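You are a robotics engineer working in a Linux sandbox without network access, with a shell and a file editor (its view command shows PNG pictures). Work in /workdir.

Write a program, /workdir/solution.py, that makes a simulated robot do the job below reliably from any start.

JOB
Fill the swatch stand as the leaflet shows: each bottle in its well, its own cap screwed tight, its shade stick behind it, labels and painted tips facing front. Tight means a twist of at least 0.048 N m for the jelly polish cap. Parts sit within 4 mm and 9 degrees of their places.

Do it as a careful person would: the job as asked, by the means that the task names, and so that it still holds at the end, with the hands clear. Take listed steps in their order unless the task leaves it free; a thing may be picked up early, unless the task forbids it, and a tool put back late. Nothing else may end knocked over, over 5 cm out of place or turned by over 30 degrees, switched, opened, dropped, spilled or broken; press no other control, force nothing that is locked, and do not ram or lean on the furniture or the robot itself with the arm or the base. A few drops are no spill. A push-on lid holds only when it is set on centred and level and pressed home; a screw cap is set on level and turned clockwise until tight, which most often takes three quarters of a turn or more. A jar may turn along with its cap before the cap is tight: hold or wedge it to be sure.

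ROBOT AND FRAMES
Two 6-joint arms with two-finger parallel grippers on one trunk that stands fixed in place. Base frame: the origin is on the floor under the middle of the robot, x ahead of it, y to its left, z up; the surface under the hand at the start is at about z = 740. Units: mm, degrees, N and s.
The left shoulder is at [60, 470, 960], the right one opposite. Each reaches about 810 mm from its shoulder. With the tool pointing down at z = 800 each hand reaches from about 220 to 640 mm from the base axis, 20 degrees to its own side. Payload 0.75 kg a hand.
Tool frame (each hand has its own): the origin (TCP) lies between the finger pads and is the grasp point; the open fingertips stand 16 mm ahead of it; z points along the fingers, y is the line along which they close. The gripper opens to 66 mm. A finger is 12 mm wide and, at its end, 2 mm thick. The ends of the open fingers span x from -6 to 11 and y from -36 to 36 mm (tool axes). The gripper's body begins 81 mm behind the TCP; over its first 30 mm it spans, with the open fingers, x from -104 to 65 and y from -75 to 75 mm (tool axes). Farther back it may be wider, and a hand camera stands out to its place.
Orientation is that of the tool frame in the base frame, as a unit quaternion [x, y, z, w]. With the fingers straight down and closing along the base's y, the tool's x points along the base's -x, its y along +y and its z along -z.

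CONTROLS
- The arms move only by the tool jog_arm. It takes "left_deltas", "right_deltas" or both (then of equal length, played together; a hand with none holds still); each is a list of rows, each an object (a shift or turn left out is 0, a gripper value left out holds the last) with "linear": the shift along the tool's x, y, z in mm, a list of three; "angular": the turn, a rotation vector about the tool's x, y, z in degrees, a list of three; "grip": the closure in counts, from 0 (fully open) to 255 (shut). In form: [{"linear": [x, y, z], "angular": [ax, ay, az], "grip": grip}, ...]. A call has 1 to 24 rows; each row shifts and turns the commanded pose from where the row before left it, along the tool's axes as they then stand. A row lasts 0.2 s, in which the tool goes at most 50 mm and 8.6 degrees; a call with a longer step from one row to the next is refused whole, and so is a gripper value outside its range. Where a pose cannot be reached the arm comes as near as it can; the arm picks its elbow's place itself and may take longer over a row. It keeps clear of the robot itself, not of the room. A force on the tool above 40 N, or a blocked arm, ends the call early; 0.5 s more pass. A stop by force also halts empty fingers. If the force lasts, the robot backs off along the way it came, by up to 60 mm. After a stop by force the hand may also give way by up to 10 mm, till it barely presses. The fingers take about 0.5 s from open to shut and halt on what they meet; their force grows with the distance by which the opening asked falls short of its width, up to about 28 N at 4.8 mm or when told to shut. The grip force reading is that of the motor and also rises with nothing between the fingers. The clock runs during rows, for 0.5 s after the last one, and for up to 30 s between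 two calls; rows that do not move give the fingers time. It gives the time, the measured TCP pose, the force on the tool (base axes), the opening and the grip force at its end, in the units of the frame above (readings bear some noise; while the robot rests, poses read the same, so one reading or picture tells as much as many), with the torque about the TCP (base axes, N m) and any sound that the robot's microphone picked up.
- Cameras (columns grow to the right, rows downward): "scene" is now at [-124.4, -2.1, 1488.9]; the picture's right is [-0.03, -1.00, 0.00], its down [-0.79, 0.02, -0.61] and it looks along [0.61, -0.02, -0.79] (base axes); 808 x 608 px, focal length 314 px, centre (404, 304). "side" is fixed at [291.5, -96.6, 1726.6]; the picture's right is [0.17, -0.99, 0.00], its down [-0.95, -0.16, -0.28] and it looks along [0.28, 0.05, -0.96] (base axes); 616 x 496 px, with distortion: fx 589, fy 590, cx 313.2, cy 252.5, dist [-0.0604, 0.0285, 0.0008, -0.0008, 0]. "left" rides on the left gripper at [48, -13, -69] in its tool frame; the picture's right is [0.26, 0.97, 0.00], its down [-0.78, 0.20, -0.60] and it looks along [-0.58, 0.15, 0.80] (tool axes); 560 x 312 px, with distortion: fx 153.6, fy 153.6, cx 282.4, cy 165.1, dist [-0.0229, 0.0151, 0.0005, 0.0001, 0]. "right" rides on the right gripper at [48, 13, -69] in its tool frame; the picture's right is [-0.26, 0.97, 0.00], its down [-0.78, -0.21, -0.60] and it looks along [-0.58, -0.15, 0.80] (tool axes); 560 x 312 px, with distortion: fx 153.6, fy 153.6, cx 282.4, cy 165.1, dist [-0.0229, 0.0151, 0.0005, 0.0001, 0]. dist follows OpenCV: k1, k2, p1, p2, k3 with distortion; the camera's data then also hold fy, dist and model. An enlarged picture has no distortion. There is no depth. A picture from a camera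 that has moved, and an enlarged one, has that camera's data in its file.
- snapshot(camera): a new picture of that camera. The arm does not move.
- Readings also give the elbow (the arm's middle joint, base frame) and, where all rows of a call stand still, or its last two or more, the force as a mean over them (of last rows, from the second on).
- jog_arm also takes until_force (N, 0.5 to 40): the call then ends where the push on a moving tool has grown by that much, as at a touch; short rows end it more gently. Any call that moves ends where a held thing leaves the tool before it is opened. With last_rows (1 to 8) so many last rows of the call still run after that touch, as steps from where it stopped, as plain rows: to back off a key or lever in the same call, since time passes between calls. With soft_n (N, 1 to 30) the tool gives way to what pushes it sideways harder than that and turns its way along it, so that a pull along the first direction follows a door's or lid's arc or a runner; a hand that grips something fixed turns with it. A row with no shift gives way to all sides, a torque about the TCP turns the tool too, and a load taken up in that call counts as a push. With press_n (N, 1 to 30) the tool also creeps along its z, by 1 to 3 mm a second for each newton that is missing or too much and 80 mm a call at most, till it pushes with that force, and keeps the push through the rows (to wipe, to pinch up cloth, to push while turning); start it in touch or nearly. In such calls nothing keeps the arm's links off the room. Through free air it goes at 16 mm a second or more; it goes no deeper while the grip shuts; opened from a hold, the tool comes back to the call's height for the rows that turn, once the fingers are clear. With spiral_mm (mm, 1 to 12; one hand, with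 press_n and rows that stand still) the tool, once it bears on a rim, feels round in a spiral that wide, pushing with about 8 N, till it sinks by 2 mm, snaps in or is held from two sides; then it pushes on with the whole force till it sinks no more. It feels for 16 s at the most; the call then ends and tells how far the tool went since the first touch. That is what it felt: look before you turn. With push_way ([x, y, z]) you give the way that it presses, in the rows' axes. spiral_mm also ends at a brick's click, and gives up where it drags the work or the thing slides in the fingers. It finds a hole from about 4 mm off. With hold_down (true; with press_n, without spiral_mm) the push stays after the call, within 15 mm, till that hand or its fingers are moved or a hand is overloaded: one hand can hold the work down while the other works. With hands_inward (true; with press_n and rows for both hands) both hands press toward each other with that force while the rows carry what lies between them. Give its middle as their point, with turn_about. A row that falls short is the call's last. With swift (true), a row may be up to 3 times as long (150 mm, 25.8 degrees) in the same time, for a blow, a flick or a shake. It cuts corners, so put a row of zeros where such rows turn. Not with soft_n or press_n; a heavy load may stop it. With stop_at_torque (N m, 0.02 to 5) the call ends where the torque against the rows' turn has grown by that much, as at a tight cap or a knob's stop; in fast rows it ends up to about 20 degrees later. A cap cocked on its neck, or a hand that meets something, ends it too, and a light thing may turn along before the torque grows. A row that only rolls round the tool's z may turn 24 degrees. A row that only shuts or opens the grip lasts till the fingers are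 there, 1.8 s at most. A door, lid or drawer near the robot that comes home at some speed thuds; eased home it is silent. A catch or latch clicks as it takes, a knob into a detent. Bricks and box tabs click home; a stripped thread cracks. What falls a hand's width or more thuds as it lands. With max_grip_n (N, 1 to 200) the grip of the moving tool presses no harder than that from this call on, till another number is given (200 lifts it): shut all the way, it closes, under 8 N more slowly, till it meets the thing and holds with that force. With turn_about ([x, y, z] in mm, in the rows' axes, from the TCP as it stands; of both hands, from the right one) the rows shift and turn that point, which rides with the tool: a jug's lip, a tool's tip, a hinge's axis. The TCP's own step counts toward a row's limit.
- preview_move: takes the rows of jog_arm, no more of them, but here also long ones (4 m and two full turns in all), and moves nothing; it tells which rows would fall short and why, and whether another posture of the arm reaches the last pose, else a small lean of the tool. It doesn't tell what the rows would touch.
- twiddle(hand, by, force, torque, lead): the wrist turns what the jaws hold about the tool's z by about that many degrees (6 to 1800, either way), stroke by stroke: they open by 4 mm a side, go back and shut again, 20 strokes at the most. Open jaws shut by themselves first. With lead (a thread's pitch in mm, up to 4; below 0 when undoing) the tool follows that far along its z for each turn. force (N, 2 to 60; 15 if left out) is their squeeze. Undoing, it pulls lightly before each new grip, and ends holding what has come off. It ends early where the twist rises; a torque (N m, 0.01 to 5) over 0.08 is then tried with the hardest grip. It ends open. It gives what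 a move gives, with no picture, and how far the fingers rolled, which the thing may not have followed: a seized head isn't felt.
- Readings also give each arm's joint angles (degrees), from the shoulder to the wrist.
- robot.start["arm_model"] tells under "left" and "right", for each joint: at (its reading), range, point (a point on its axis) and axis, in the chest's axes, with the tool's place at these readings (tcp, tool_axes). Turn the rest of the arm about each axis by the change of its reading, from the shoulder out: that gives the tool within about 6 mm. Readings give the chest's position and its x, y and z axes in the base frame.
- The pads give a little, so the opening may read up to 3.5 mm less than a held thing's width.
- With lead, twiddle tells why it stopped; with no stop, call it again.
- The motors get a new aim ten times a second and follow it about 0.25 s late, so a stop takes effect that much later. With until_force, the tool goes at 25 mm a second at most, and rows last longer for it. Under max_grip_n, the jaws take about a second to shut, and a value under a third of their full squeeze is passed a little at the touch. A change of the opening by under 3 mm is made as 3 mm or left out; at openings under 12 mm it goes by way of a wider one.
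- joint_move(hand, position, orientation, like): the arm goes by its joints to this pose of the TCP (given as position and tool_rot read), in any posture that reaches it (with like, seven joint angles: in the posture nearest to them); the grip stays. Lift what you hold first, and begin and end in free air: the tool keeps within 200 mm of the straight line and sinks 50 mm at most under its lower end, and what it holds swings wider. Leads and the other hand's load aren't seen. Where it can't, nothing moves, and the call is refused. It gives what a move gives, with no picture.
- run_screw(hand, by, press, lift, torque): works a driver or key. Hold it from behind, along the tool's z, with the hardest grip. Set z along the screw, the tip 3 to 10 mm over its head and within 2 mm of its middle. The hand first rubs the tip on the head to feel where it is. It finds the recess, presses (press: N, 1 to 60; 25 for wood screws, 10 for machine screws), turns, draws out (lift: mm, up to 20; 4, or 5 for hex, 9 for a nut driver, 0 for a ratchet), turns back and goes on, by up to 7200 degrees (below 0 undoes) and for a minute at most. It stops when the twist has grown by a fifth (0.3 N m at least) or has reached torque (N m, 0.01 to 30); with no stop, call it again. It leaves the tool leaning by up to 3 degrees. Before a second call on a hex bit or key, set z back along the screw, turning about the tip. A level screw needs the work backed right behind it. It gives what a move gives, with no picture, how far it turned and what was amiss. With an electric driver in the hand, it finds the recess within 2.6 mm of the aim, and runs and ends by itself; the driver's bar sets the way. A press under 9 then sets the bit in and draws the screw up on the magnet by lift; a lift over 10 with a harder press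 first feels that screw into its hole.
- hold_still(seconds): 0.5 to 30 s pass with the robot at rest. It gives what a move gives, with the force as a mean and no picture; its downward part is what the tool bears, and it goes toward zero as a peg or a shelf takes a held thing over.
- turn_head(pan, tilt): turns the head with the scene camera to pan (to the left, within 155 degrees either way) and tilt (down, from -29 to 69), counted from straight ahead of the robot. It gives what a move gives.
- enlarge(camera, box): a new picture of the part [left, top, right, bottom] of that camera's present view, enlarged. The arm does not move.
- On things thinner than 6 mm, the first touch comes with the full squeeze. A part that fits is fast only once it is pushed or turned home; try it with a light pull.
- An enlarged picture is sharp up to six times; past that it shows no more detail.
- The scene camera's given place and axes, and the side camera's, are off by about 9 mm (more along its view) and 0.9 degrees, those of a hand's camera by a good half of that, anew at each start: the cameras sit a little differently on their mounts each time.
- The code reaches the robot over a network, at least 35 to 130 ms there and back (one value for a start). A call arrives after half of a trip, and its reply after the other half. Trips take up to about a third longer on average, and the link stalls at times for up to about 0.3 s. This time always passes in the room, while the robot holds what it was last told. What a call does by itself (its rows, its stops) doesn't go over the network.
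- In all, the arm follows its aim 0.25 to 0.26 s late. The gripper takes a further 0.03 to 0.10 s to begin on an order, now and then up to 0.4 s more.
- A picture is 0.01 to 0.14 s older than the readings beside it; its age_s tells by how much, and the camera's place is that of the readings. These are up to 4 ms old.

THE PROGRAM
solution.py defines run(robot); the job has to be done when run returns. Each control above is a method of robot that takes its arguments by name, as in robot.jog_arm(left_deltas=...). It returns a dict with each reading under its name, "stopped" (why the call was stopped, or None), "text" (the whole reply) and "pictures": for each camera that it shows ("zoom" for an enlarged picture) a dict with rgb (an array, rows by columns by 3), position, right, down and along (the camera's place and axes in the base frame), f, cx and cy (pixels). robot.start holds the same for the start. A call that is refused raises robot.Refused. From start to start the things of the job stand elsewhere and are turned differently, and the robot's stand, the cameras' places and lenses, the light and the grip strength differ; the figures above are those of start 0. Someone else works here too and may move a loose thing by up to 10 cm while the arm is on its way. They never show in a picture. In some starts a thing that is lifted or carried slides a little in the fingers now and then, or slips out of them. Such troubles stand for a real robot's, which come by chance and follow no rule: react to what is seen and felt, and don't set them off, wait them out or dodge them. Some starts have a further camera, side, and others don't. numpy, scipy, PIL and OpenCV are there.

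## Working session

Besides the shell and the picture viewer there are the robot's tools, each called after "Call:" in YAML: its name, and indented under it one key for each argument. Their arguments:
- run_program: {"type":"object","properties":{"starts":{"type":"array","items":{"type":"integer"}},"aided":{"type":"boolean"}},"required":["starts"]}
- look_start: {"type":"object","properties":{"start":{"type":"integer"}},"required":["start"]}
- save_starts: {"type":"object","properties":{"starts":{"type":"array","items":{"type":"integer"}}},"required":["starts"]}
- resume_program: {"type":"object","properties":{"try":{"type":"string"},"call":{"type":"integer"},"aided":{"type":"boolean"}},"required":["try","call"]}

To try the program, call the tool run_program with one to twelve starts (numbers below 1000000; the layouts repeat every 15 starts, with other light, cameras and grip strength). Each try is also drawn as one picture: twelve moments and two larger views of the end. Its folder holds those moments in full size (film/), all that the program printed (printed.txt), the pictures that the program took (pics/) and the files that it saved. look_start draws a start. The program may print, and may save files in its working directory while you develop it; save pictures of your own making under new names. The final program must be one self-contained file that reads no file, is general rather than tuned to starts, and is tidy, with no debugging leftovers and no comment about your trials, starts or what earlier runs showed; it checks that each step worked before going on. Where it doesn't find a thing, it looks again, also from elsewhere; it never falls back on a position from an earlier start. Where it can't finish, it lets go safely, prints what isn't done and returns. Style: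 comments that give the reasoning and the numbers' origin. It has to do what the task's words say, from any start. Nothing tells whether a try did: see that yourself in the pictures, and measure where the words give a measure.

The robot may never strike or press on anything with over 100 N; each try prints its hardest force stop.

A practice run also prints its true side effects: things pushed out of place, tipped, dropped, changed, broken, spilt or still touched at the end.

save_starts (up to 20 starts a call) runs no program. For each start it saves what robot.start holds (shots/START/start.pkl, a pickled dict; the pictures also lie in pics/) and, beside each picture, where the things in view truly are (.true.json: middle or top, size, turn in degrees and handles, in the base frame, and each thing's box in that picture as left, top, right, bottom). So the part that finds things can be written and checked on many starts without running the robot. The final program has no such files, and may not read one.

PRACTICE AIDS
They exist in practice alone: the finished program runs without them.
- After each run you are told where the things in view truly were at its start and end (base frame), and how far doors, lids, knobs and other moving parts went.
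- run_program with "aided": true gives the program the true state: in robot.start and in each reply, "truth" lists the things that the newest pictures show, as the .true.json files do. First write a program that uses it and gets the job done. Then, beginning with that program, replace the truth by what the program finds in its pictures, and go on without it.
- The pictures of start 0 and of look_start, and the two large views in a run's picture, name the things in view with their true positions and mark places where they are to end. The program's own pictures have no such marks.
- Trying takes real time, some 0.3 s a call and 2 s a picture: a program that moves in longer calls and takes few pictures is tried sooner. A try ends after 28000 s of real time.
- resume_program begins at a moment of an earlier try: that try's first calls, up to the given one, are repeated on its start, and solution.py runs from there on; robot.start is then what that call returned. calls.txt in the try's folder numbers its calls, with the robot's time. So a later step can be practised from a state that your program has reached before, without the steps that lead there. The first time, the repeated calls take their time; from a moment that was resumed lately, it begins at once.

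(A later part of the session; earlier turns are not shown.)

```bash
cd /workdir; ls; ls src dev; wc -l src/* dev/*; cat src/a_geom.py src/b_model.py
```

```text
dev
pics
runs
shots
solution.py
src
start0
dev:
cal0.py
cal1.pkl
cal1.py
cal1.txt
cal2.pkl
cal2.py
cal2.txt
cal3.pkl
cal3.py
cal4.py
cal5.pkl
cal5.py
cmp.py
ctl0.py
devlib.py
dims.py
dims2.py
e1.py
e10.py
e11.py
e12.py
e2.py
e3.py
e4.py
e5.py
e6.py
e7.py
e8.py
e9.py
fing.py
kin.py
lib.py
mk.sh
mon.py
prim.py
s0.py
s1.py
s2.py
s3.py
views.pkl
vis0.py
viz.py

src:
a_geom.py
b_model.py
c_vision.py
d_arm.py
e_world.py
     151 src/a_geom.py
     180 src/b_model.py
     207 src/c_vision.py
     194 src/d_arm.py
     266 src/e_world.py
      38 dev/cal0.py
     267 dev/cal1.pkl
      75 dev/cal1.py
     128 dev/cal1.txt
     342 dev/cal2.pkl
      98 dev/cal2.py
     136 dev/cal2.txt
      99 dev/cal3.pkl
      47 dev/cal3.py
      19 dev/cal4.py
     393 dev/cal5.pkl
      28 dev/cal5.py
       8 dev/cmp.py
      38 dev/ctl0.py
      72 dev/devlib.py
      19 dev/dims.py
      52 dev/dims2.py
      28 dev/e1.py
      25 dev/e10.py
      19 dev/e11.py
       8 dev/e12.py
      54 dev/e2.py
      28 dev/e3.py
      17 dev/e4.py
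      29 dev/e5.py
      26 dev/e6.py
       2 dev/e7.py
      14 dev/e8.py
      27 dev/e9.py
      52 dev/fing.py
      42 dev/kin.py
      11 dev/lib.py
       2 dev/mk.sh
       8 dev/mon.py
      27 dev/prim.py
       6 dev/s0.py
      15 dev/s1.py
      21 dev/s2.py
      33 dev/s3.py
   64650 dev/views.pkl
      44 dev/vis0.py
      11 dev/viz.py
   68056 total
import math
from functools import cached_property

import cv2
import numpy as np
from scipy.ndimage import gaussian_filter1d
from scipy.spatial import ConvexHull
from scipy.spatial.transform import Rotation

# --------------------------------------------------------------------------------------
# Poses: 4 x 4 matrices, in mm and degrees
# --------------------------------------------------------------------------------------
X, Y, Z = np.eye(3)
RAD = math.pi / 180


def turn(vector):
    """The rotation matrix of a rotation vector."""
    return cv2.Rodrigues(np.asarray(vector, float) * RAD)[0]


def turn_of(matrix):
    """The rotation vector of a rotation matrix (or of a pose)."""
    return Rotation.from_matrix(matrix[:3, :3]).as_rotvec() / RAD


def pose(rotation=np.eye(3), position=(0, 0, 0)):
    result = np.eye(4)
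    result[:3, :3], result[:3, 3] = rotation, position
    return result


def shift(vector):
    return pose(position=vector)


def above(frame, height):
    return shift(height * Z) @ frame


def inverse(frame):
    return pose(frame[:3, :3].T, -frame[:3, :3].T @ frame[:3, 3])


def apply(frame, points):
    return np.asarray(points) @ frame[:3, :3].T + frame[:3, 3]


def unit(vectors):
    return vectors / (np.linalg.norm(vectors, axis=-1, keepdims=True) + 1e-12)


def motion(twist, pivot):
    """The motion that turns about pivot by twist[:3] and then shifts by twist[3:]."""
    rotation = turn(twist[:3])
    return pose(rotation, pivot + twist[3:] - rotation @ pivot)


def twist_between(start, end, point=(0, 0, 0)):
    """Turn from one pose to another, and the shift of a point that rides with them."""
    return np.r_[turn_of(end @ inverse(start)), apply(end, point) - apply(start, point)]


def between(start, end, share):
    return motion(share * twist_between(start, end), start[:3, 3]) @ start


def repivot(old, new):
    """The matrix that turns a small twist about one pivot into the same twist about another."""
    result = np.eye(6)
    result[3:, :3] = np.cross(np.eye(3), new - old).T * RAD
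    return result


def spread(turns, shifts, axes=np.eye(3)):
    """The covariance of a twist, from standard deviations about and along the given axes."""
    both = np.kron(np.eye(2), axes)
    return both @ np.diag(np.r_[turns * np.ones(3), shifts * np.ones(3)] ** 2) @ both.T


def hand_pose(position, yaw=0, tilt=0):
    """Fingers down, swung forward by tilt, then turned about the vertical by yaw."""
    return pose(turn(yaw * Z) @ turn((180 - tilt) * Y), position)


# --------------------------------------------------------------------------------------
# Shapes: everything is made of convex solids
# --------------------------------------------------------------------------------------
class Solid:
    """A convex solid, with its planes and with marks along its edges.

    step is the way in which the colour changes from the solid to what lies beside it in a
    picture (zero where that isn't known).
    """

    def __init__(self, corners, step=(0, 0, 0), spacing=1.5):
        self.corners = np.array(corners, float)
        self.step = unit(np.array(step, float))
        hull = ConvexHull(self.corners)
        self.planes = np.unique(hull.equations.round(4), axis=0)
        self.middle = (self.corners.min(0) + self.corners.max(0)) / 2
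        self.radius = np.linalg.norm(self.corners - self.middle, axis=1).max()
        marks, left_over = [], spacing / 2
        for face, others in enumerate(hull.neighbors):
            for k, other in enumerate(others):
                normals = hull.equations[[face, other], :3]
                if other > face and normals[0] @ normals[1] < 0.9999:
                    a, b = self.corners[np.delete(hull.simplices[face], k)]
                    length = np.linalg.norm(b - a)
                    marks += [[a + (b - a) * s / length, (b - a) / length, *normals]
                              for s in np.arange(left_over, length, spacing)]
                    left_over = (left_over - length) % spacing
        self.marks = np.array(marks)    # point, direction and the two faces' normals
        self.points = np.vstack([self.corners, self.marks[::math.ceil(4 / spacing), 0]])

    def outline(self, eye):
        """The marks that lie on the outline as seen from eye: point, direction, outward."""
        facing = ((self.marks[:, :1] - eye) * self.marks[:, 2:]).sum(2)
        marks = self.marks[facing[:, 0] * facing[:, 1] < 0]
        return np.stack([marks[:, 0], marks[:, 1], unit(marks[:, 2] + marks[:, 3]),
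                         np.tile(self.step, (len(marks), 1))], 1)

    def distance(self, points):
        """How far the points lie outside (never more than the true distance)."""
        return (points @ self.planes[:, :3].T + self.planes[:, 3]).max(-1)

    def hides(self, eye, points, reach=1.0):
        """Whether the sight lines to the points, lengthened by reach, cut the solid."""
        near = self.planes[:, :3] @ eye + self.planes[:, 3] + 0.1
        rate = (points - eye) @ self.planes[:, :3].T
        rate[abs(rate) < 1e-9] = 1e-9
        crossing = -near / rate
        return (np.where(rate < 0, crossing, 0).max(1).clip(0)
                < np.where(rate > 0, crossing, reach).min(1).clip(None, reach))


def box(xs, ys, zs, **more):
    return Solid([(x, y, z) for x in xs for y in ys for z in zs], **more)


def ring(radius, z, sides=24):
    angles = np.arange(sides) * 2 * math.pi / sides
    return np.c_[radius * np.cos(angles), radius * np.sin(angles), np.full(sides, z)]


def rounded(half_x, half_y, radius, z):
    """The corners of a level rectangle with rounded corners."""
    angles = np.linspace(0, math.pi / 2, 4)
    return np.array([(sx * (half_x - radius + radius * math.cos(a)),
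                      sy * (half_y - radius + radius * math.sin(a)), z)
                     for sx in (1, -1) for sy in (1, -1) for a in angles])


# --------------------------------------------------------------------------------------
# The kit, measured in enlarged pictures. All work is done in the kit's frame: its origin is
# the middle of the row of wells on the stand's top, x points to the back, y to the left.
# --------------------------------------------------------------------------------------
NAMES = ('01 Snow', '02 Coral', '03 Ice', '04 Blush', '05 Dusk', '06 Reef')
COLOURS = np.array([(235, 232, 228), (225, 100, 45), (115, 170, 220),
                    (220, 115, 160), (115, 60, 175), (25, 140, 120)], float)
# The colours less their grey. Beside a coloured part its hue fades; beside a white one any
# edge counts.
HUES = unit(COLOURS - COLOURS.mean(1, keepdims=True)) * (np.arange(6) > 0)[:, None]
LIGHTER, DARKER = np.ones(3), -np.ones(3)
HERE = np.eye(4)
MAT_Z, TABLE_Z, RACK_Z = -24.0, -32.0, 5.7
WELLS = [np.array([0, 46 * (2.5 - i), 0]) for i in range(6)]
SLOTS = [well + 44.7 * X for well in WELLS]
TABLE = box((-400, 400), (-900, 900), (TABLE_Z - 50, TABLE_Z), spacing=500)
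MAT = box((-95, 124.7), (-309.7, 309.7), (TABLE_Z, MAT_Z), step=LIGHTER, spacing=6)
STAND = box((-30.4, 60.85), (-141.8, 141.8), (MAT_Z, 0), spacing=4)
RACK = box((-78, 7.9), (-298.2, -172.4), (MAT_Z, RACK_Z), step=DARKER, spacing=4)
HOLDERS = [box((74.8, 96.6), (s * 178.4, s * 298), (MAT_Z, -5.2), step=DARKER, spacing=4)
           for s in (1, -1)]
FURNITURE = [TABLE, MAT, STAND, RACK] + HOLDERS
LEAFLET = box((145, 400), (-450, 450), (TABLE_Z, 330), spacing=500)     # it stands somewhere in here


def patch(middle, half_x, half_y, step, spacing):
    """A flat rectangle on the stand's top."""
    return box(middle[0] + np.array([-half_x, half_x]), middle[1] + np.array([-half_y, half_y]),
               (0, 0.02), step=step, spacing=spacing)


BARS = [patch(well - 26.2 * X, 1.75, 18.95, (50, 60, 80) - colour, 3)
        for well, colour in zip(WELLS, COLOURS)]
LANDMARKS = (FURNITURE[1:] + BARS + [patch(well, 8.7, 11.75, LIGHTER, 3) for well in WELLS]
             + [patch(slot, 1.65, 5.75, LIGHTER, 2.5) for slot in SLOTS])


def level_at(point):
    """The height of what bears a thing that is put down over a point."""
    tops = [solid.corners[:, 2].max() for solid in FURNITURE
            if solid.distance(np.r_[point[:2], solid.middle[2]]) < 0]
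    return max(tops, default=TABLE_Z)


def grid(xs, ys, zs):
    return np.array([(x, y, z) for x in xs for y in ys for z in zs], float)


# --------------------------------------------------------------------------------------
# The hand, in the tool's frame
# --------------------------------------------------------------------------------------
def finger(side, sections, **more):
    """A finger of the shut hand, from cross-sections (z, x from, x to, y from, y to)."""
    return Solid([(x, side * y, z) for z, x0, x1, y0, y1 in sections
                  for x in (x0, x1) for y in (y0, y1)], **more)


# The fingers are wedges that lean inward, so they pinch with their ends.
WEDGE = ((16, -0.3, 9.7, -0.1, 1.55), (-20, -14.1, 15.9, 3.5, 17.6))
PINCH = np.array([4.7, 0, 16])      # the middle between their ends
FINGER_ENDS = {side: finger(side, WEDGE, step=LIGHTER, spacing=1) for side in (1, -1)}
FINGER_ROOTS = {side: finger(side, (WEDGE[1], (-45, -25, 30, 4, 26), (-81, -30, 32, 4, 26)), spacing=6)
                for side in (1, -1)}
PALM = [box((-30, 30), (-75, 75), (-160, -81), spacing=12),      # rail and motor
        box((34, 65), (-27, 27), (-100, -62), spacing=6),        # camera
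        box((-104, -30), (-30, 30), (-150, -81), spacing=12)]    # bracket


def finger_solids(frame, opening, *sets):
    return [(fingers[side], frame @ shift(side * opening / 2 * Y)) for fingers in sets for side in (1, -1)]


def grasp_of(height, yaw, tilt, depth=2):
    """The tool's pose in a part's frame with the fingers' ends depth mm past the part's axis."""
    return hand_pose(height * Z, yaw, tilt) @ shift(depth * Z - PINCH)


# --------------------------------------------------------------------------------------
# The parts. A part's z runs up its axis and its front faces -x.
# --------------------------------------------------------------------------------------
class Part:
    """What each kind of part tells of itself:

    solids    its shape
    painted   the middle of its coloured body
    printed   points on its number, and the way in which that faces
    rests     the turns in which it can lie or stand on a level top, the usual one first
    seats     the holes in which it may stand; goal is the one where it belongs
    grasps    (the tool's pose in its frame, its width there, a cost, whether it may be set
              into its goal so); with a positive tilt the camera is on the side of its foot
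    entries   (a point of it, the height of the mouth that this has to enter)
    lift      how far it has to rise to be well clear of a seat
    """
    spins = [HERE]      # turns that leave it as it is

    def __init__(self, shade):
        self.shade, self.name = shade, f'{type(self).__name__.lower()} {NAMES[shade]}'
        self.place = None       # its pose in the kit's frame or, when held, in the tool's
        self.holder = None
        self.doubt = None       # of its pose in the hand, about the pinch

    @property
    def pose(self):
        return self.holder.tool @ self.place if self.holder else self.place

    def resting(self, rotation, point, over, level):
        """Its pose when it rests on a level top with a point of it over a place."""
        lowest = min((solid.corners @ rotation[2]).min() for solid in self.solids)
        return pose(rotation, np.r_[over[:2] - (rotation @ point)[:2], level - lowest])

    def is_at(self, seat):
        """Whether it stands in a seat. There it can't be more than a little out of true."""
        if self.place is None or self.holder:
            return False
        miss = inverse(seat) @ self.place
        askew = np.linalg.norm(turn_of(miss)) if len(self.spins) == 1 else math.acos(min(miss[2, 2], 1)) / RAD
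        return askew < 12 and np.linalg.norm(miss[:3, 3] * (1, 1, 0.6)) < 3.5


class Bottle(Part):
    """Body and neck; the origin is under its foot."""
    painted, lift = 18 * Z, 28
    printed = grid([-8], np.arange(-5, 5.1, 0.5), np.arange(16, 26.1, 0.5)), -X
    rests = [np.eye(3), turn(90 * Y), turn(-90 * Y), turn(90 * X), turn(-90 * X)]
    grasps = [(grasp_of(21, yaw, tilt), 16 if yaw % 180 else 22, yaw % 180 / 60, yaw == 0 and tilt >= 20)
              for yaw in (0, 90, 180, 270)
              for tilt in (-90, -70, -55, -25, 0, 12, 20, 28, 36, 44, 52, 60, 75, 90, 110)]
    entries = [(0 * Z, 0)]

    def __init__(self, shade):
        super().__init__(shade)
        levels = ((2.2, 0), (0.7, 0.9), (0, 2.6), (0, 28.3), (0.8, 30.1), (2.6, 30.9))
        body = [rounded(8 - inset, 11.1 - inset, 3.9 - 0.7 * inset, z) for inset, z in levels]
        self.solids = [Solid(np.vstack(corners), -HUES[shade])
                       for corners in (body, [ring(5.15, 30.5), ring(5.15, 39.8)])]
        self.goal = shift(WELLS[shade] - 13 * Z)
        self.seats = [self.goal]


class Cap(Part):
    """Body and brush; the origin is the middle of its rim."""
    painted, lift = 15 * Z, 36
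    printed = grid(np.arange(-4, 4.1, 0.5), np.arange(-4, 4.1, 0.5), [34.3]), Z
    rests = [turn(90 * Y), turn(180 * Y)]
    spins = [pose(turn(angle * Z)) for angle in range(0, 360, 15)]
    grasps = [(grasp_of(21, 0, tilt), 16.4, 0, 12 <= tilt <= 65)
              for tilt in (-90, -70, -55, 0, 12, 20, 28, 36, 44, 52, 58, 65, 75, 90, 110, 130)]
    entries = [(-24 * Z, 27), (0 * Z, 27)]

    def __init__(self, shade):
        super().__init__(shade)
        self.solids = [Solid(np.vstack(corners), -HUES[shade]) for corners in (
            [ring(8.2, 0), ring(8.2, 33.7), ring(7.6, 34.3)], [ring(1.5, 0.4, 8), ring(1.5, -24, 8)])]
        self.goal = shift(WELLS[shade] + 20 * Z)        # set on, its rim is at 22; tight, at 18
        self.seats = [self.goal] + [shift(hole) for hole in grid((-60.5, -10.5), (-190, -235, -280), [RACK_Z])]
        self.tight = False


class Stick(Part):
    """A clear blade and the two halves of an arched, painted tip; the origin is under its foot."""
    painted, lift = 88 * Z, 32
    printed = grid([-0.7], np.arange(-4, 4.1, 0.4), np.arange(51, 63.1, 0.4)), -X
    rests = [turn(90 * Y), turn(-90 * Y)]
    grasps = [(grasp_of(87, 0, tilt, 3), 11, 0, tilt <= 68) for tilt in (28, 36, 44, 50, 56, 62, 68, 75)]
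    entries = [(0 * Z, 0)]

    def __init__(self, shade):
        super().__init__(shade)
        blade = [(x, side * y, z) for x in (-0.7, 0.7) for side in (1, -1)
                 for y, z in ((3.7, 0), (5.15, 1.6), (5.15, 73.5), (2.5, 78))]
        arch = ((-1.5, -0.3, 76.3), (-1.2, 2, 76.6), (-0.1, 4.2, 77.8), (0.9, 5.4, 79.7))
        halves = [[(x + d, side * y, z) for x, y, low in arch for d in (0, 0.5) for z in (low, 101)]
                  for side in (1, -1)]
        self.solids = [Solid(blade)] + [Solid(half, -HUES[shade], 1) for half in halves]
        self.goal = shift(SLOTS[shade] - 18 * Z)
        # In the holders the sticks lean forward by their play.
        self.seats = [self.goal] + [pose(turn(-2.3 * Y), (84.3, side * y, -22))
                                    for side in (1, -1) for y in (195, 238, 281)]
```

```bash
cd /workdir; cat src/c_vision.py src/d_arm.py
```

```text
# --------------------------------------------------------------------------------------
# Seeing: the outlines of the solids are laid onto the edges in a picture
# --------------------------------------------------------------------------------------
def camera_pose(picture):
    u, _, v = np.linalg.svd(np.array([picture['right'], picture['down'], picture['along']]).T)
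    return pose(u @ v, picture['position'])


def enlarge(robot, camera, point, focal):
    """An enlarged picture of about that focal length round a point in the camera's frame."""
    whole = robot.start['pictures'][camera]
    size = np.array(whole['rgb'].shape[1::-1])
    span = size / np.clip(focal / whole['f'], 1, 6)
    middle = whole['f'] * point[:2] / max(point[2], 1) + (whole['cx'], whole['cy'])
    corner = np.clip(middle - span / 2, 0, size - span)
    corners = [int(value) for value in (*corner, *(corner + span))]
    return robot.enlarge(camera=camera, box=corners)['pictures']['zoom']


class View:
    """An enlarged picture (these have no distortion) and its camera's pose. grey is the colour
    of the bare table in this camera, by which its cast and brightness are evened out."""
    TABLE_GREY = 150

    def __init__(self, picture, frame, grey=TABLE_GREY, arm=None):
        self.image = (picture['rgb'] * (self.TABLE_GREY / grey)).astype(np.float32)
        self.size = np.array(self.image.shape[1::-1])
        self.focal = picture['f']
        self.centre = np.array([picture['cx'], picture['cy']]) - 0.5    # pixel middles
        self.pose, self.arm = frame, arm

    @cached_property
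    def shades(self):
        """For each pixel the number of its shade; 0 for grey and white, -1 for other colours."""
        smooth = cv2.GaussianBlur(self.image, (0, 0), 0.8)
        grey = smooth.mean(2)
        chroma = np.linalg.norm(smooth - grey[..., None], axis=2)
        hues = smooth @ HUES.T.astype(np.float32)
        # The navy stand has the hue of Ice, but under an eighth of the table's grey in chroma.
        return np.select([(hues.max(2) > 0.9 * chroma) & (chroma > 0.16 * self.TABLE_GREY),
                          chroma < 0.15 * grey], [hues.argmax(2), 0], -1)

    def project(self, points):
        """Pixels and depths of points."""
        local = (points - self.pose[:3, 3]) @ self.pose[:3, :3]
        depth = np.maximum(local[..., 2], 1e-3)
        return self.centre + self.focal * local[..., :2] / depth[..., None], depth

    def shows(self, points, border=4):
        pixels, depth = self.project(points)
        return ((pixels > border) & (pixels < self.size - 1 - border)).all(-1) & (depth > 20)

    def on_level(self, pixels, z):
        """The points at height z that these pixels show."""
        flat = (pixels - self.centre) / self.focal
        rays = np.concatenate([flat, np.ones_like(flat[..., :1])], -1) @ self.pose[:3, :3].T
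        return self.pose[:3, 3] + rays * (z - self.pose[2, 3]) / rays[..., 2:]

    def sample(self, pixels, image=None):
        image = self.image if image is None else image
        grid = pixels.reshape(len(pixels), -1, 2).astype(np.float32)
        values = cv2.remap(image, grid, None, cv2.INTER_LINEAR, borderMode=cv2.BORDER_REPLICATE)
        return values.reshape(pixels.shape[:-1] + image.shape[2:])

    def normals(self, marks):
        """Pixels of outline marks, and the outward unit normals there."""
        pixels = self.project(marks[:, 0])[0]
        along = unit(self.project(marks[:, 0] + 0.05 * marks[:, 1])[0] - pixels)
        outward = self.project(marks[:, 0] + 0.05 * marks[:, 2])[0] - pixels
        normals = along[:, ::-1] * (1, -1)
        return pixels, normals * np.sign((normals * outward).sum(1, keepdims=True))

    def edges(self, marks, radius):
        """For each mark the nearest fitting edge within radius pixels: pixel, normal, weight."""
        pixels, normals = self.normals(marks)
        across = np.arange(-radius - 3, radius + 3.1, 0.5)
        lines = pixels[:, None] + across[:, None] * normals[:, None]
        aside = 1.5 * normals[:, None, ::-1] * (1, -1)
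        profile = sum(self.sample(lines + k * aside) for k in (-1, 0, 1)) / 3
        slope = 2 * gaussian_filter1d(profile, 1.6, axis=1, order=1)
        step = marks[:, 3:]
        strength = np.where(step.any(2), (slope * step).sum(2).clip(0), np.linalg.norm(slope, axis=2))
        peaks = (strength >= np.roll(strength, 1, 1)) & (strength > np.roll(strength, -1, 1))
        merit = (np.sqrt(strength) * np.exp(-0.5 * (across / radius) ** 2)
                 * (peaks & (abs(across) <= radius)))
        best, rows = merit.argmax(1).clip(1, len(across) - 2), np.arange(len(marks))
        before, peak, after = (strength[rows, best + k] for k in (-1, 0, 1))
        vertex = (0.5 * (before - after) / np.minimum(before - 2 * peak + after, -1e-6)).clip(-1, 1)
        # The grain makes slopes of about one grey level a pixel; ten are a clear edge.
        weights = ((peak - 1.5) / 10).clip(0, 1) * (merit.max(1) > 0)
        return pixels + (across[best] + vertex / 2)[:, None] * normals, normals, weights

    def evidence(self, marks, points, blur):
        """How well the marks lie on edges (0 to 1), for many sets of their points."""
        smooth = cv2.GaussianBlur(self.image, (0, 0), blur)
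        pixels, steps = self.project(points)[0], marks[:, 3]
        normals, fit = self.normals(marks)[1], np.zeros(points.shape[:2])
        for step in np.unique(steps, axis=0):
            chosen = (steps == step).all(1)
            channel = smooth @ (step if step.any() else unit(LIGHTER)).astype(np.float32)
            slopes = np.dstack([cv2.Sobel(channel, -1, *order) * (blur / 8) for order in ((1, 0), (0, 1))])
            slopes /= np.sqrt((slopes ** 2).sum(2, keepdims=True) + 9)
            slope = (self.sample(pixels[:, chosen], slopes) * normals[chosen]).sum(2)
            fit[:, chosen] = slope.clip(0) ** 2 if step.any() else 0.6 * slope ** 2
        return fit * ((pixels > 0) & (pixels < self.size)).all(-1)


def moved(frame, marks):
    """Outline marks after a motion."""
    result = marks.copy()
    result[:, :3] = marks[:, :3] @ frame[:3, :3].T
    result[:, 0] += frame[:3, 3]
    return result


def hidden(eye, points, screens):
    """Which points are hidden from eye by any of the (solid, pose) pairs."""
    result = np.zeros(len(points), bool)
    rays = unit(points - eye)
    for solid, frame in screens:
        near = np.linalg.norm(np.cross(rays, apply(frame, solid.middle) - eye), axis=1) < solid.radius
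        if near.any():
            back = inverse(frame)
            result[near] |= solid.hides(apply(back, eye), apply(back, points[near]))
    return result


def visible_marks(view, solids, frame, screens, alike=False):
    """The outline marks that a view shows of solids at a pose. Between solids that are alike
    in colour there is no edge."""
    eye = apply(inverse(frame), view.pose[:3, 3])
    marks = [solid.outline(eye) for solid in solids]
    if alike:
        marks = [m[~np.any([other.hides(eye, m[:, 0], 9 if (other.step == solid.step).all() else 1)
                            for other in solids], 0)] for solid, m in zip(solids, marks)]
    marks = moved(frame, np.concatenate(marks))
    marks = marks[view.shows(marks[:, 0])]
    return marks[~hidden(view.pose[:3, 3], marks[:, 0], screens)]


def pixel_rates(view, points, normals, pivot):
    """How fast points move along the normals in the picture as a twist about pivot grows."""
    pixels, depth = view.project(points)
    outward = ((pixels - view.centre) * normals).sum(1)
    rates = np.c_[view.focal * normals, -outward] / depth[:, None] @ view.pose[:3, :3].T
    return np.c_[np.cross(points - pivot, rates) * RAD, rates]


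def rough_twist(sights, pivot, doubt):
    """Find the twist that lays marks on edges by drawing many and breeding from the best."""
    random = np.random.default_rng(0)
    sights = [(view, marks[random.permutation(len(marks))[:200]]) for view, marks in sights]
    rates = [pixel_rates(view, marks[:, 0], view.normals(marks)[1], pivot) for view, marks in sights]
    stiffness, best, scatter = np.linalg.inv(doubt), np.zeros((1, 6)), doubt
    for stage in range(7):
        widths = [math.sqrt(np.median((rate @ scatter * rate).sum(1))) for rate in rates]
        if max(widths) < 1.5:
            break
        count = int(np.clip(150 * max(widths), 400, 800 if stage else 3000))
        twists = best[random.integers(len(best), size=count)]
        twists[len(best):] += random.multivariate_normal(
            np.zeros(6), scatter / (4 if stage else 1), count - len(best))
        turns = Rotation.from_rotvec(-twists[:, :3] * RAD).as_matrix()
        fits = [view.evidence(marks, (marks[:, 0] - pivot) @ turns + pivot + twists[:, None, 3:],
                              np.clip(width / 3, 1, 7))
                for (view, marks), width in zip(sights, widths)]
        merit = 100 * np.hstack(fits).mean(1) - 0.5 * (twists @ stiffness * twists).sum(1)
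        best = twists[np.argsort(-merit)[:30]]
        scatter = np.cov(best.T) + doubt / 2000
    return best[0]


def align(sights_at, pivot, doubt):
    """Move a model onto the edges in one or more views.

    sights_at(motion) lists (view, visible marks) of the model after that motion; doubt is the
    covariance of its twist about pivot. Gives the twist, its new covariance and the share of
    the marks that then lie on edges.
    """
    def sights(twist):
        return [(v, m) for v, m in sights_at(motion(twist, pivot)) if len(m) >= 6]

    first, stiffness = sights(np.zeros(6)), np.linalg.inv(doubt)
    if not first:
        return np.zeros(6), doubt, 0.0
    twist = rough_twist(first, pivot, doubt)
    for radius in (5, 3, 2):
        back = inverse(motion(twist, pivot))
        matches = [(v, apply(back, m[:, 0]), *v.edges(m, radius)) for v, m in sights(twist)]
        if not matches:
            return np.zeros(6), doubt, 0.0
        clarity = np.concatenate([match[4] for match in matches])
        for _ in range(4):
            rates, misses = [], []
            for view, points, found, normals, _ in matches:
                points = apply(motion(twist, pivot), points)
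                rates.append(pixel_rates(view, points, normals, pivot + twist[3:]))
                misses.append(((found - view.project(points)[0]) * normals).sum(1))
            rates, misses = np.vstack(rates), np.concatenate(misses)
            # Cauchy weights shut out false edges; neighbouring marks share their errors, so
            # each counts as good to one pixel only.
            weights = clarity / (1 + (4 * misses / radius) ** 2)
            covariance = np.linalg.inv(rates.T * weights @ rates + stiffness)
            twist = twist + covariance @ (rates.T @ (weights * misses) - stiffness @ twist)
    return twist, covariance, float(np.mean((clarity > 0.1) & (abs(misses) < 1.2)))


# --------------------------------------------------------------------------------------
# The arm
# --------------------------------------------------------------------------------------
UPPER_ARM, ELBOW_BEND = math.hypot(60, 300), math.degrees(math.atan2(60, 300))
FOREARM, HAND = 300.0, 199.8        # link lengths, as in robot.start['arm_model']
# Joint ranges with a reserve; the wrist's bend stays off zero, where its two rolls flip.
LOWEST = np.array([-170, -100, 24, -170, 14, -170])
HIGHEST = np.array([170, 66, 170, 170, 118, 170])


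class Trouble(Exception):
    """A step did not work out."""


def chain(side, joints):
    """Tool pose in the base frame, and a point and the axis of each joint."""
    steps = ((-side * Z, (60, side * 470, 960)), (Y, (0, 0, 0)), (Y, (60, 0, 300)),
             (-side * Z, (0, 0, FOREARM)), (Y, (0, 0, 0)), (-side * Z, (0, 0, 0)))
    frame, points, axes = np.eye(4), [], []
    for (axis, offset), angle in zip(steps, joints):
        frame = frame @ pose(turn(axis * angle), offset)
        points.append(frame[:3, 3])
        axes.append(frame[:3, :3] @ axis)
    return frame @ shift(HAND * Z), np.array(points), np.array(axes)


def joints_of(side, tool):
    """The joint angles for a tool pose in the base frame; out of reach, the arm is stretched."""
    wrist = tool[:3, 3] - HAND * tool[:3, 2] - (60, side * 470, 960)
    span = min(np.linalg.norm(wrist), UPPER_ARM + FOREARM - 0.01)
    waist = math.atan2(wrist[1], wrist[0]) / RAD
    lift = math.acos((UPPER_ARM ** 2 + span ** 2 - FOREARM ** 2) / (2 * UPPER_ARM * span)) / RAD
    shoulder = math.atan2(math.hypot(*wrist[:2]), wrist[2]) / RAD - lift - ELBOW_BEND
    elbow = math.acos((span ** 2 - UPPER_ARM ** 2 - FOREARM ** 2) / (2 * UPPER_ARM * FOREARM)) / RAD + ELBOW_BEND
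    rest = (turn(waist * Z) @ turn((shoulder + elbow) * Y)).T @ tool[:3, :3]
    return np.array([-side * waist, shoulder, elbow, -side * math.atan2(rest[1, 2], rest[0, 2]) / RAD,
                     math.acos(min(max(rest[2, 2], -1), 1)) / RAD,
                     -side * math.atan2(rest[2, 1], -rest[2, 0]) / RAD])


def eased(count):
    """Shares of a way that start and stop gently."""
    shares = np.arange(1, count + 1) / count
    return shares ** 2 * (3 - 2 * shares)


class Arm:
    """One arm, whose poses are given in the kit's frame.

    Two faults are learnt as it works. The readings are off, which a Kalman filter on the hand
    camera's pictures puts down to the base's place, a bias of each joint and a small local
    rest. And each joint comes to rest short of its command, by one lag on the way up and
    another on the way down, so the commands are sent ahead by these.
    """
    LOCAL_DOUBT = spread(0.25, 0.9)

    def __init__(self, robot, hand):
        self.robot, self.hand, self.side = robot, hand, 1 if hand == 'left' else -1
        self.read(robot.start)
        self.aim = self.reading                 # the commanded pose, in the base frame
        self.lags = {1: np.array([-0.1, -0.4, -0.5, -0.1, -0.2, -0.3]),
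                     -1: np.array([0.1, 1.3, 0.3, 0.4, 0.4, 0.3])}
        self.base, self.bias, self.local = np.eye(4), np.zeros(6), np.zeros(6)
        self.doubt = np.zeros((18, 18))         # of base, bias and local rest
        self.doubt[:6, :6] = spread((0.2, 0.2, 1), 15)
        self.doubt[6:12, 6:12] = np.diag(np.array([0.3, 1, 1.2, 3, 2, 2.5]) ** 2)
        self.doubt[12:, 12:] = self.LOCAL_DOUBT
        self.told_mount = inverse(self.reading) @ camera_pose(robot.start['pictures'][hand])
        self.mount = self.told_mount            # the camera's true pose in the tool's frame
        self.grey = View.TABLE_GREY
        self.load = None

    def read(self, reply):
        self.reading = pose(Rotation.from_quat(reply[self.hand + '_tool_rot']).as_matrix(),
                            reply[self.hand + '_position'])
        self.joints = joints_of(self.side, self.reading)
        self.opening = reply[self.hand + '_gripper_width']
        self.reply = reply

    def tool_at(self, joints):
        tool = self.base @ chain(self.side, joints + self.bias)[0]
        return motion(self.local, tool[:3, 3]) @ tool

    @property
    def tool(self):
        return self.tool_at(self.joints)

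    def joints_for(self, tool):
        plain = inverse(self.base) @ motion(-self.local, tool[:3, 3]) @ tool
        return joints_of(self.side, plain) - self.bias

    def reserve(self, tool):
        """By how many degrees all joints stay within their ranges at a pose."""
        joints = self.joints_for(tool)
        return min((joints - LOWEST).min(), (HIGHEST - joints).min())

    # ---- learning where the hand truly is
    def rates(self, pivot):
        """The hand's twist about pivot for a unit change of each of the 18 unknowns."""
        _, points, axes = chain(self.side, self.joints + self.bias)
        points, axes = apply(self.base, points), axes @ self.base[:3, :3].T
        return np.hstack([repivot(np.zeros(3), pivot), np.c_[axes, np.cross(axes, pivot - points) * RAD].T,
                          repivot(self.tool[:3, 3], pivot)])

    def hand_doubt(self, pivot):
        rates = self.rates(pivot)
        return rates @ self.doubt @ rates.T

    def learn(self, twist, pivot, doubt_after):
        """Take in that the hand is off by twist, with the doubt that is left about that."""
        before = self.hand_doubt(pivot)
        gain = self.doubt @ self.rates(pivot).T @ np.linalg.inv(before)
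        change = gain @ twist
        self.doubt -= gain @ (before - doubt_after) @ gain.T
        self.base = motion(change[:6], np.zeros(3)) @ self.base
        self.bias, self.local = self.bias + change[6:12], self.local + change[12:]

    def forget(self, kept):
        """The local rest fades as the arm moves on."""
        self.local = self.local * kept
        self.doubt[12:] *= kept
        self.doubt[:, 12:] *= kept
        self.doubt[12:, 12:] += (1 - kept ** 2) * self.LOCAL_DOUBT

    # ---- moving
    def rows_to(self, aim):
        """Rows that take the command to aim, within a row's limits of 50 mm and 8.6 degrees."""
        twist, rows = twist_between(self.aim, aim), []
        count = math.ceil(max(np.linalg.norm(twist[:3]) / 8, np.linalg.norm(twist[3:]) / 48, 1e-6))
        for k in range(count):
            goal = between(self.aim, aim, 1 / (count - k))
            step, self.aim = inverse(self.aim) @ goal, goal
            rows.append({'linear': step[:3, 3].tolist(), 'angular': turn_of(step).tolist()})
        return rows

    def jog(self, rows, **options):
        before = self.joints
        for first in range(0, len(rows), 24):
            reply = self.robot.jog_arm(**{self.hand + '_deltas': rows[first:first + 24]}, **options)
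            self.read(reply)
            if reply['stopped']:
                self.aim = self.reading
                raise Trouble(f'the {self.hand} arm was stopped: {reply["stopped"]}')
        self.forget(math.exp(-0.01 - np.linalg.norm(self.joints - before) / 60))

    def follow(self, path, free=True):
        """Go through joint angles, a row for each. Only in free air do the lags show."""
        lag = (self.lags[1] + self.lags[-1]) / 2
        ways, rows, before = np.zeros(6), [], self.joints
        smallest = np.array([0.03, 0.03, 0.06, 0.2, 0.1, 0.3])     # about 0.3 mm at the fingers
        for k, joints in enumerate(path):
            ahead = path[min(k + 2, len(path) - 1)] - before
            ways = np.where(abs(ahead) > smallest, np.sign(ahead), ways)
            lag = np.select([ways > 0, ways < 0], [self.lags[1], self.lags[-1]], lag)
            rows += self.rows_to(chain(self.side, joints - lag)[0])
            before = joints
        self.jog(rows + [{}])
        if free:
            for way in (1, -1):
                self.lags[way] += 0.6 * (ways == way) * (self.joints - path[-1]).clip(-1.5, 1.5)

    def swing(self, *stops):
        """Go from one set of joint angles to the next, at up to 150 mm and 35 degrees a second."""
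        path = [self.joints]
        for joints in stops:
            start = path[-1]
            distance = np.linalg.norm(twist_between(self.tool_at(start), self.tool_at(joints))[3:])
            count = 2 + int(max(distance / 20, abs(joints - start).max() / 4.5))
            path += [start + share * (joints - start) for share in eased(count)]
        self.follow(path[1:])

    def line(self, tool, stride=6.0, free=True):
        """Go straight to a pose, by about stride mm a row."""
        start = self.tool
        twist = twist_between(start, tool)
        count = 2 + int(max(np.linalg.norm(twist[3:]) / stride, np.linalg.norm(twist[:3]) / 4))
        self.follow([self.joints_for(between(start, tool, share)) for share in eased(count)], free)

    def settle(self, tool, point=(0, 0, 0), tolerance=0.6, tries=6):
        """Correct till a point of the hand is within tolerance sideways (thrice that in height)."""
        for _ in range(tries):
            miss = twist_between(self.tool, tool, point)
            askew = np.linalg.norm(miss[:3]) > 0.8
            if not askew and np.linalg.norm(miss[3:] * (1, 1, 1 / 3)) < tolerance:
                break
            self.line(tool if askew else shift(miss[3:]) @ self.tool)

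    def open_to(self, width):
        self.jog([{'grip': round(255 * (1 - min(width, 66) / 66))}])

    def shut(self, force):
        self.jog([{'grip': 255}], max_grip_n=force)
```

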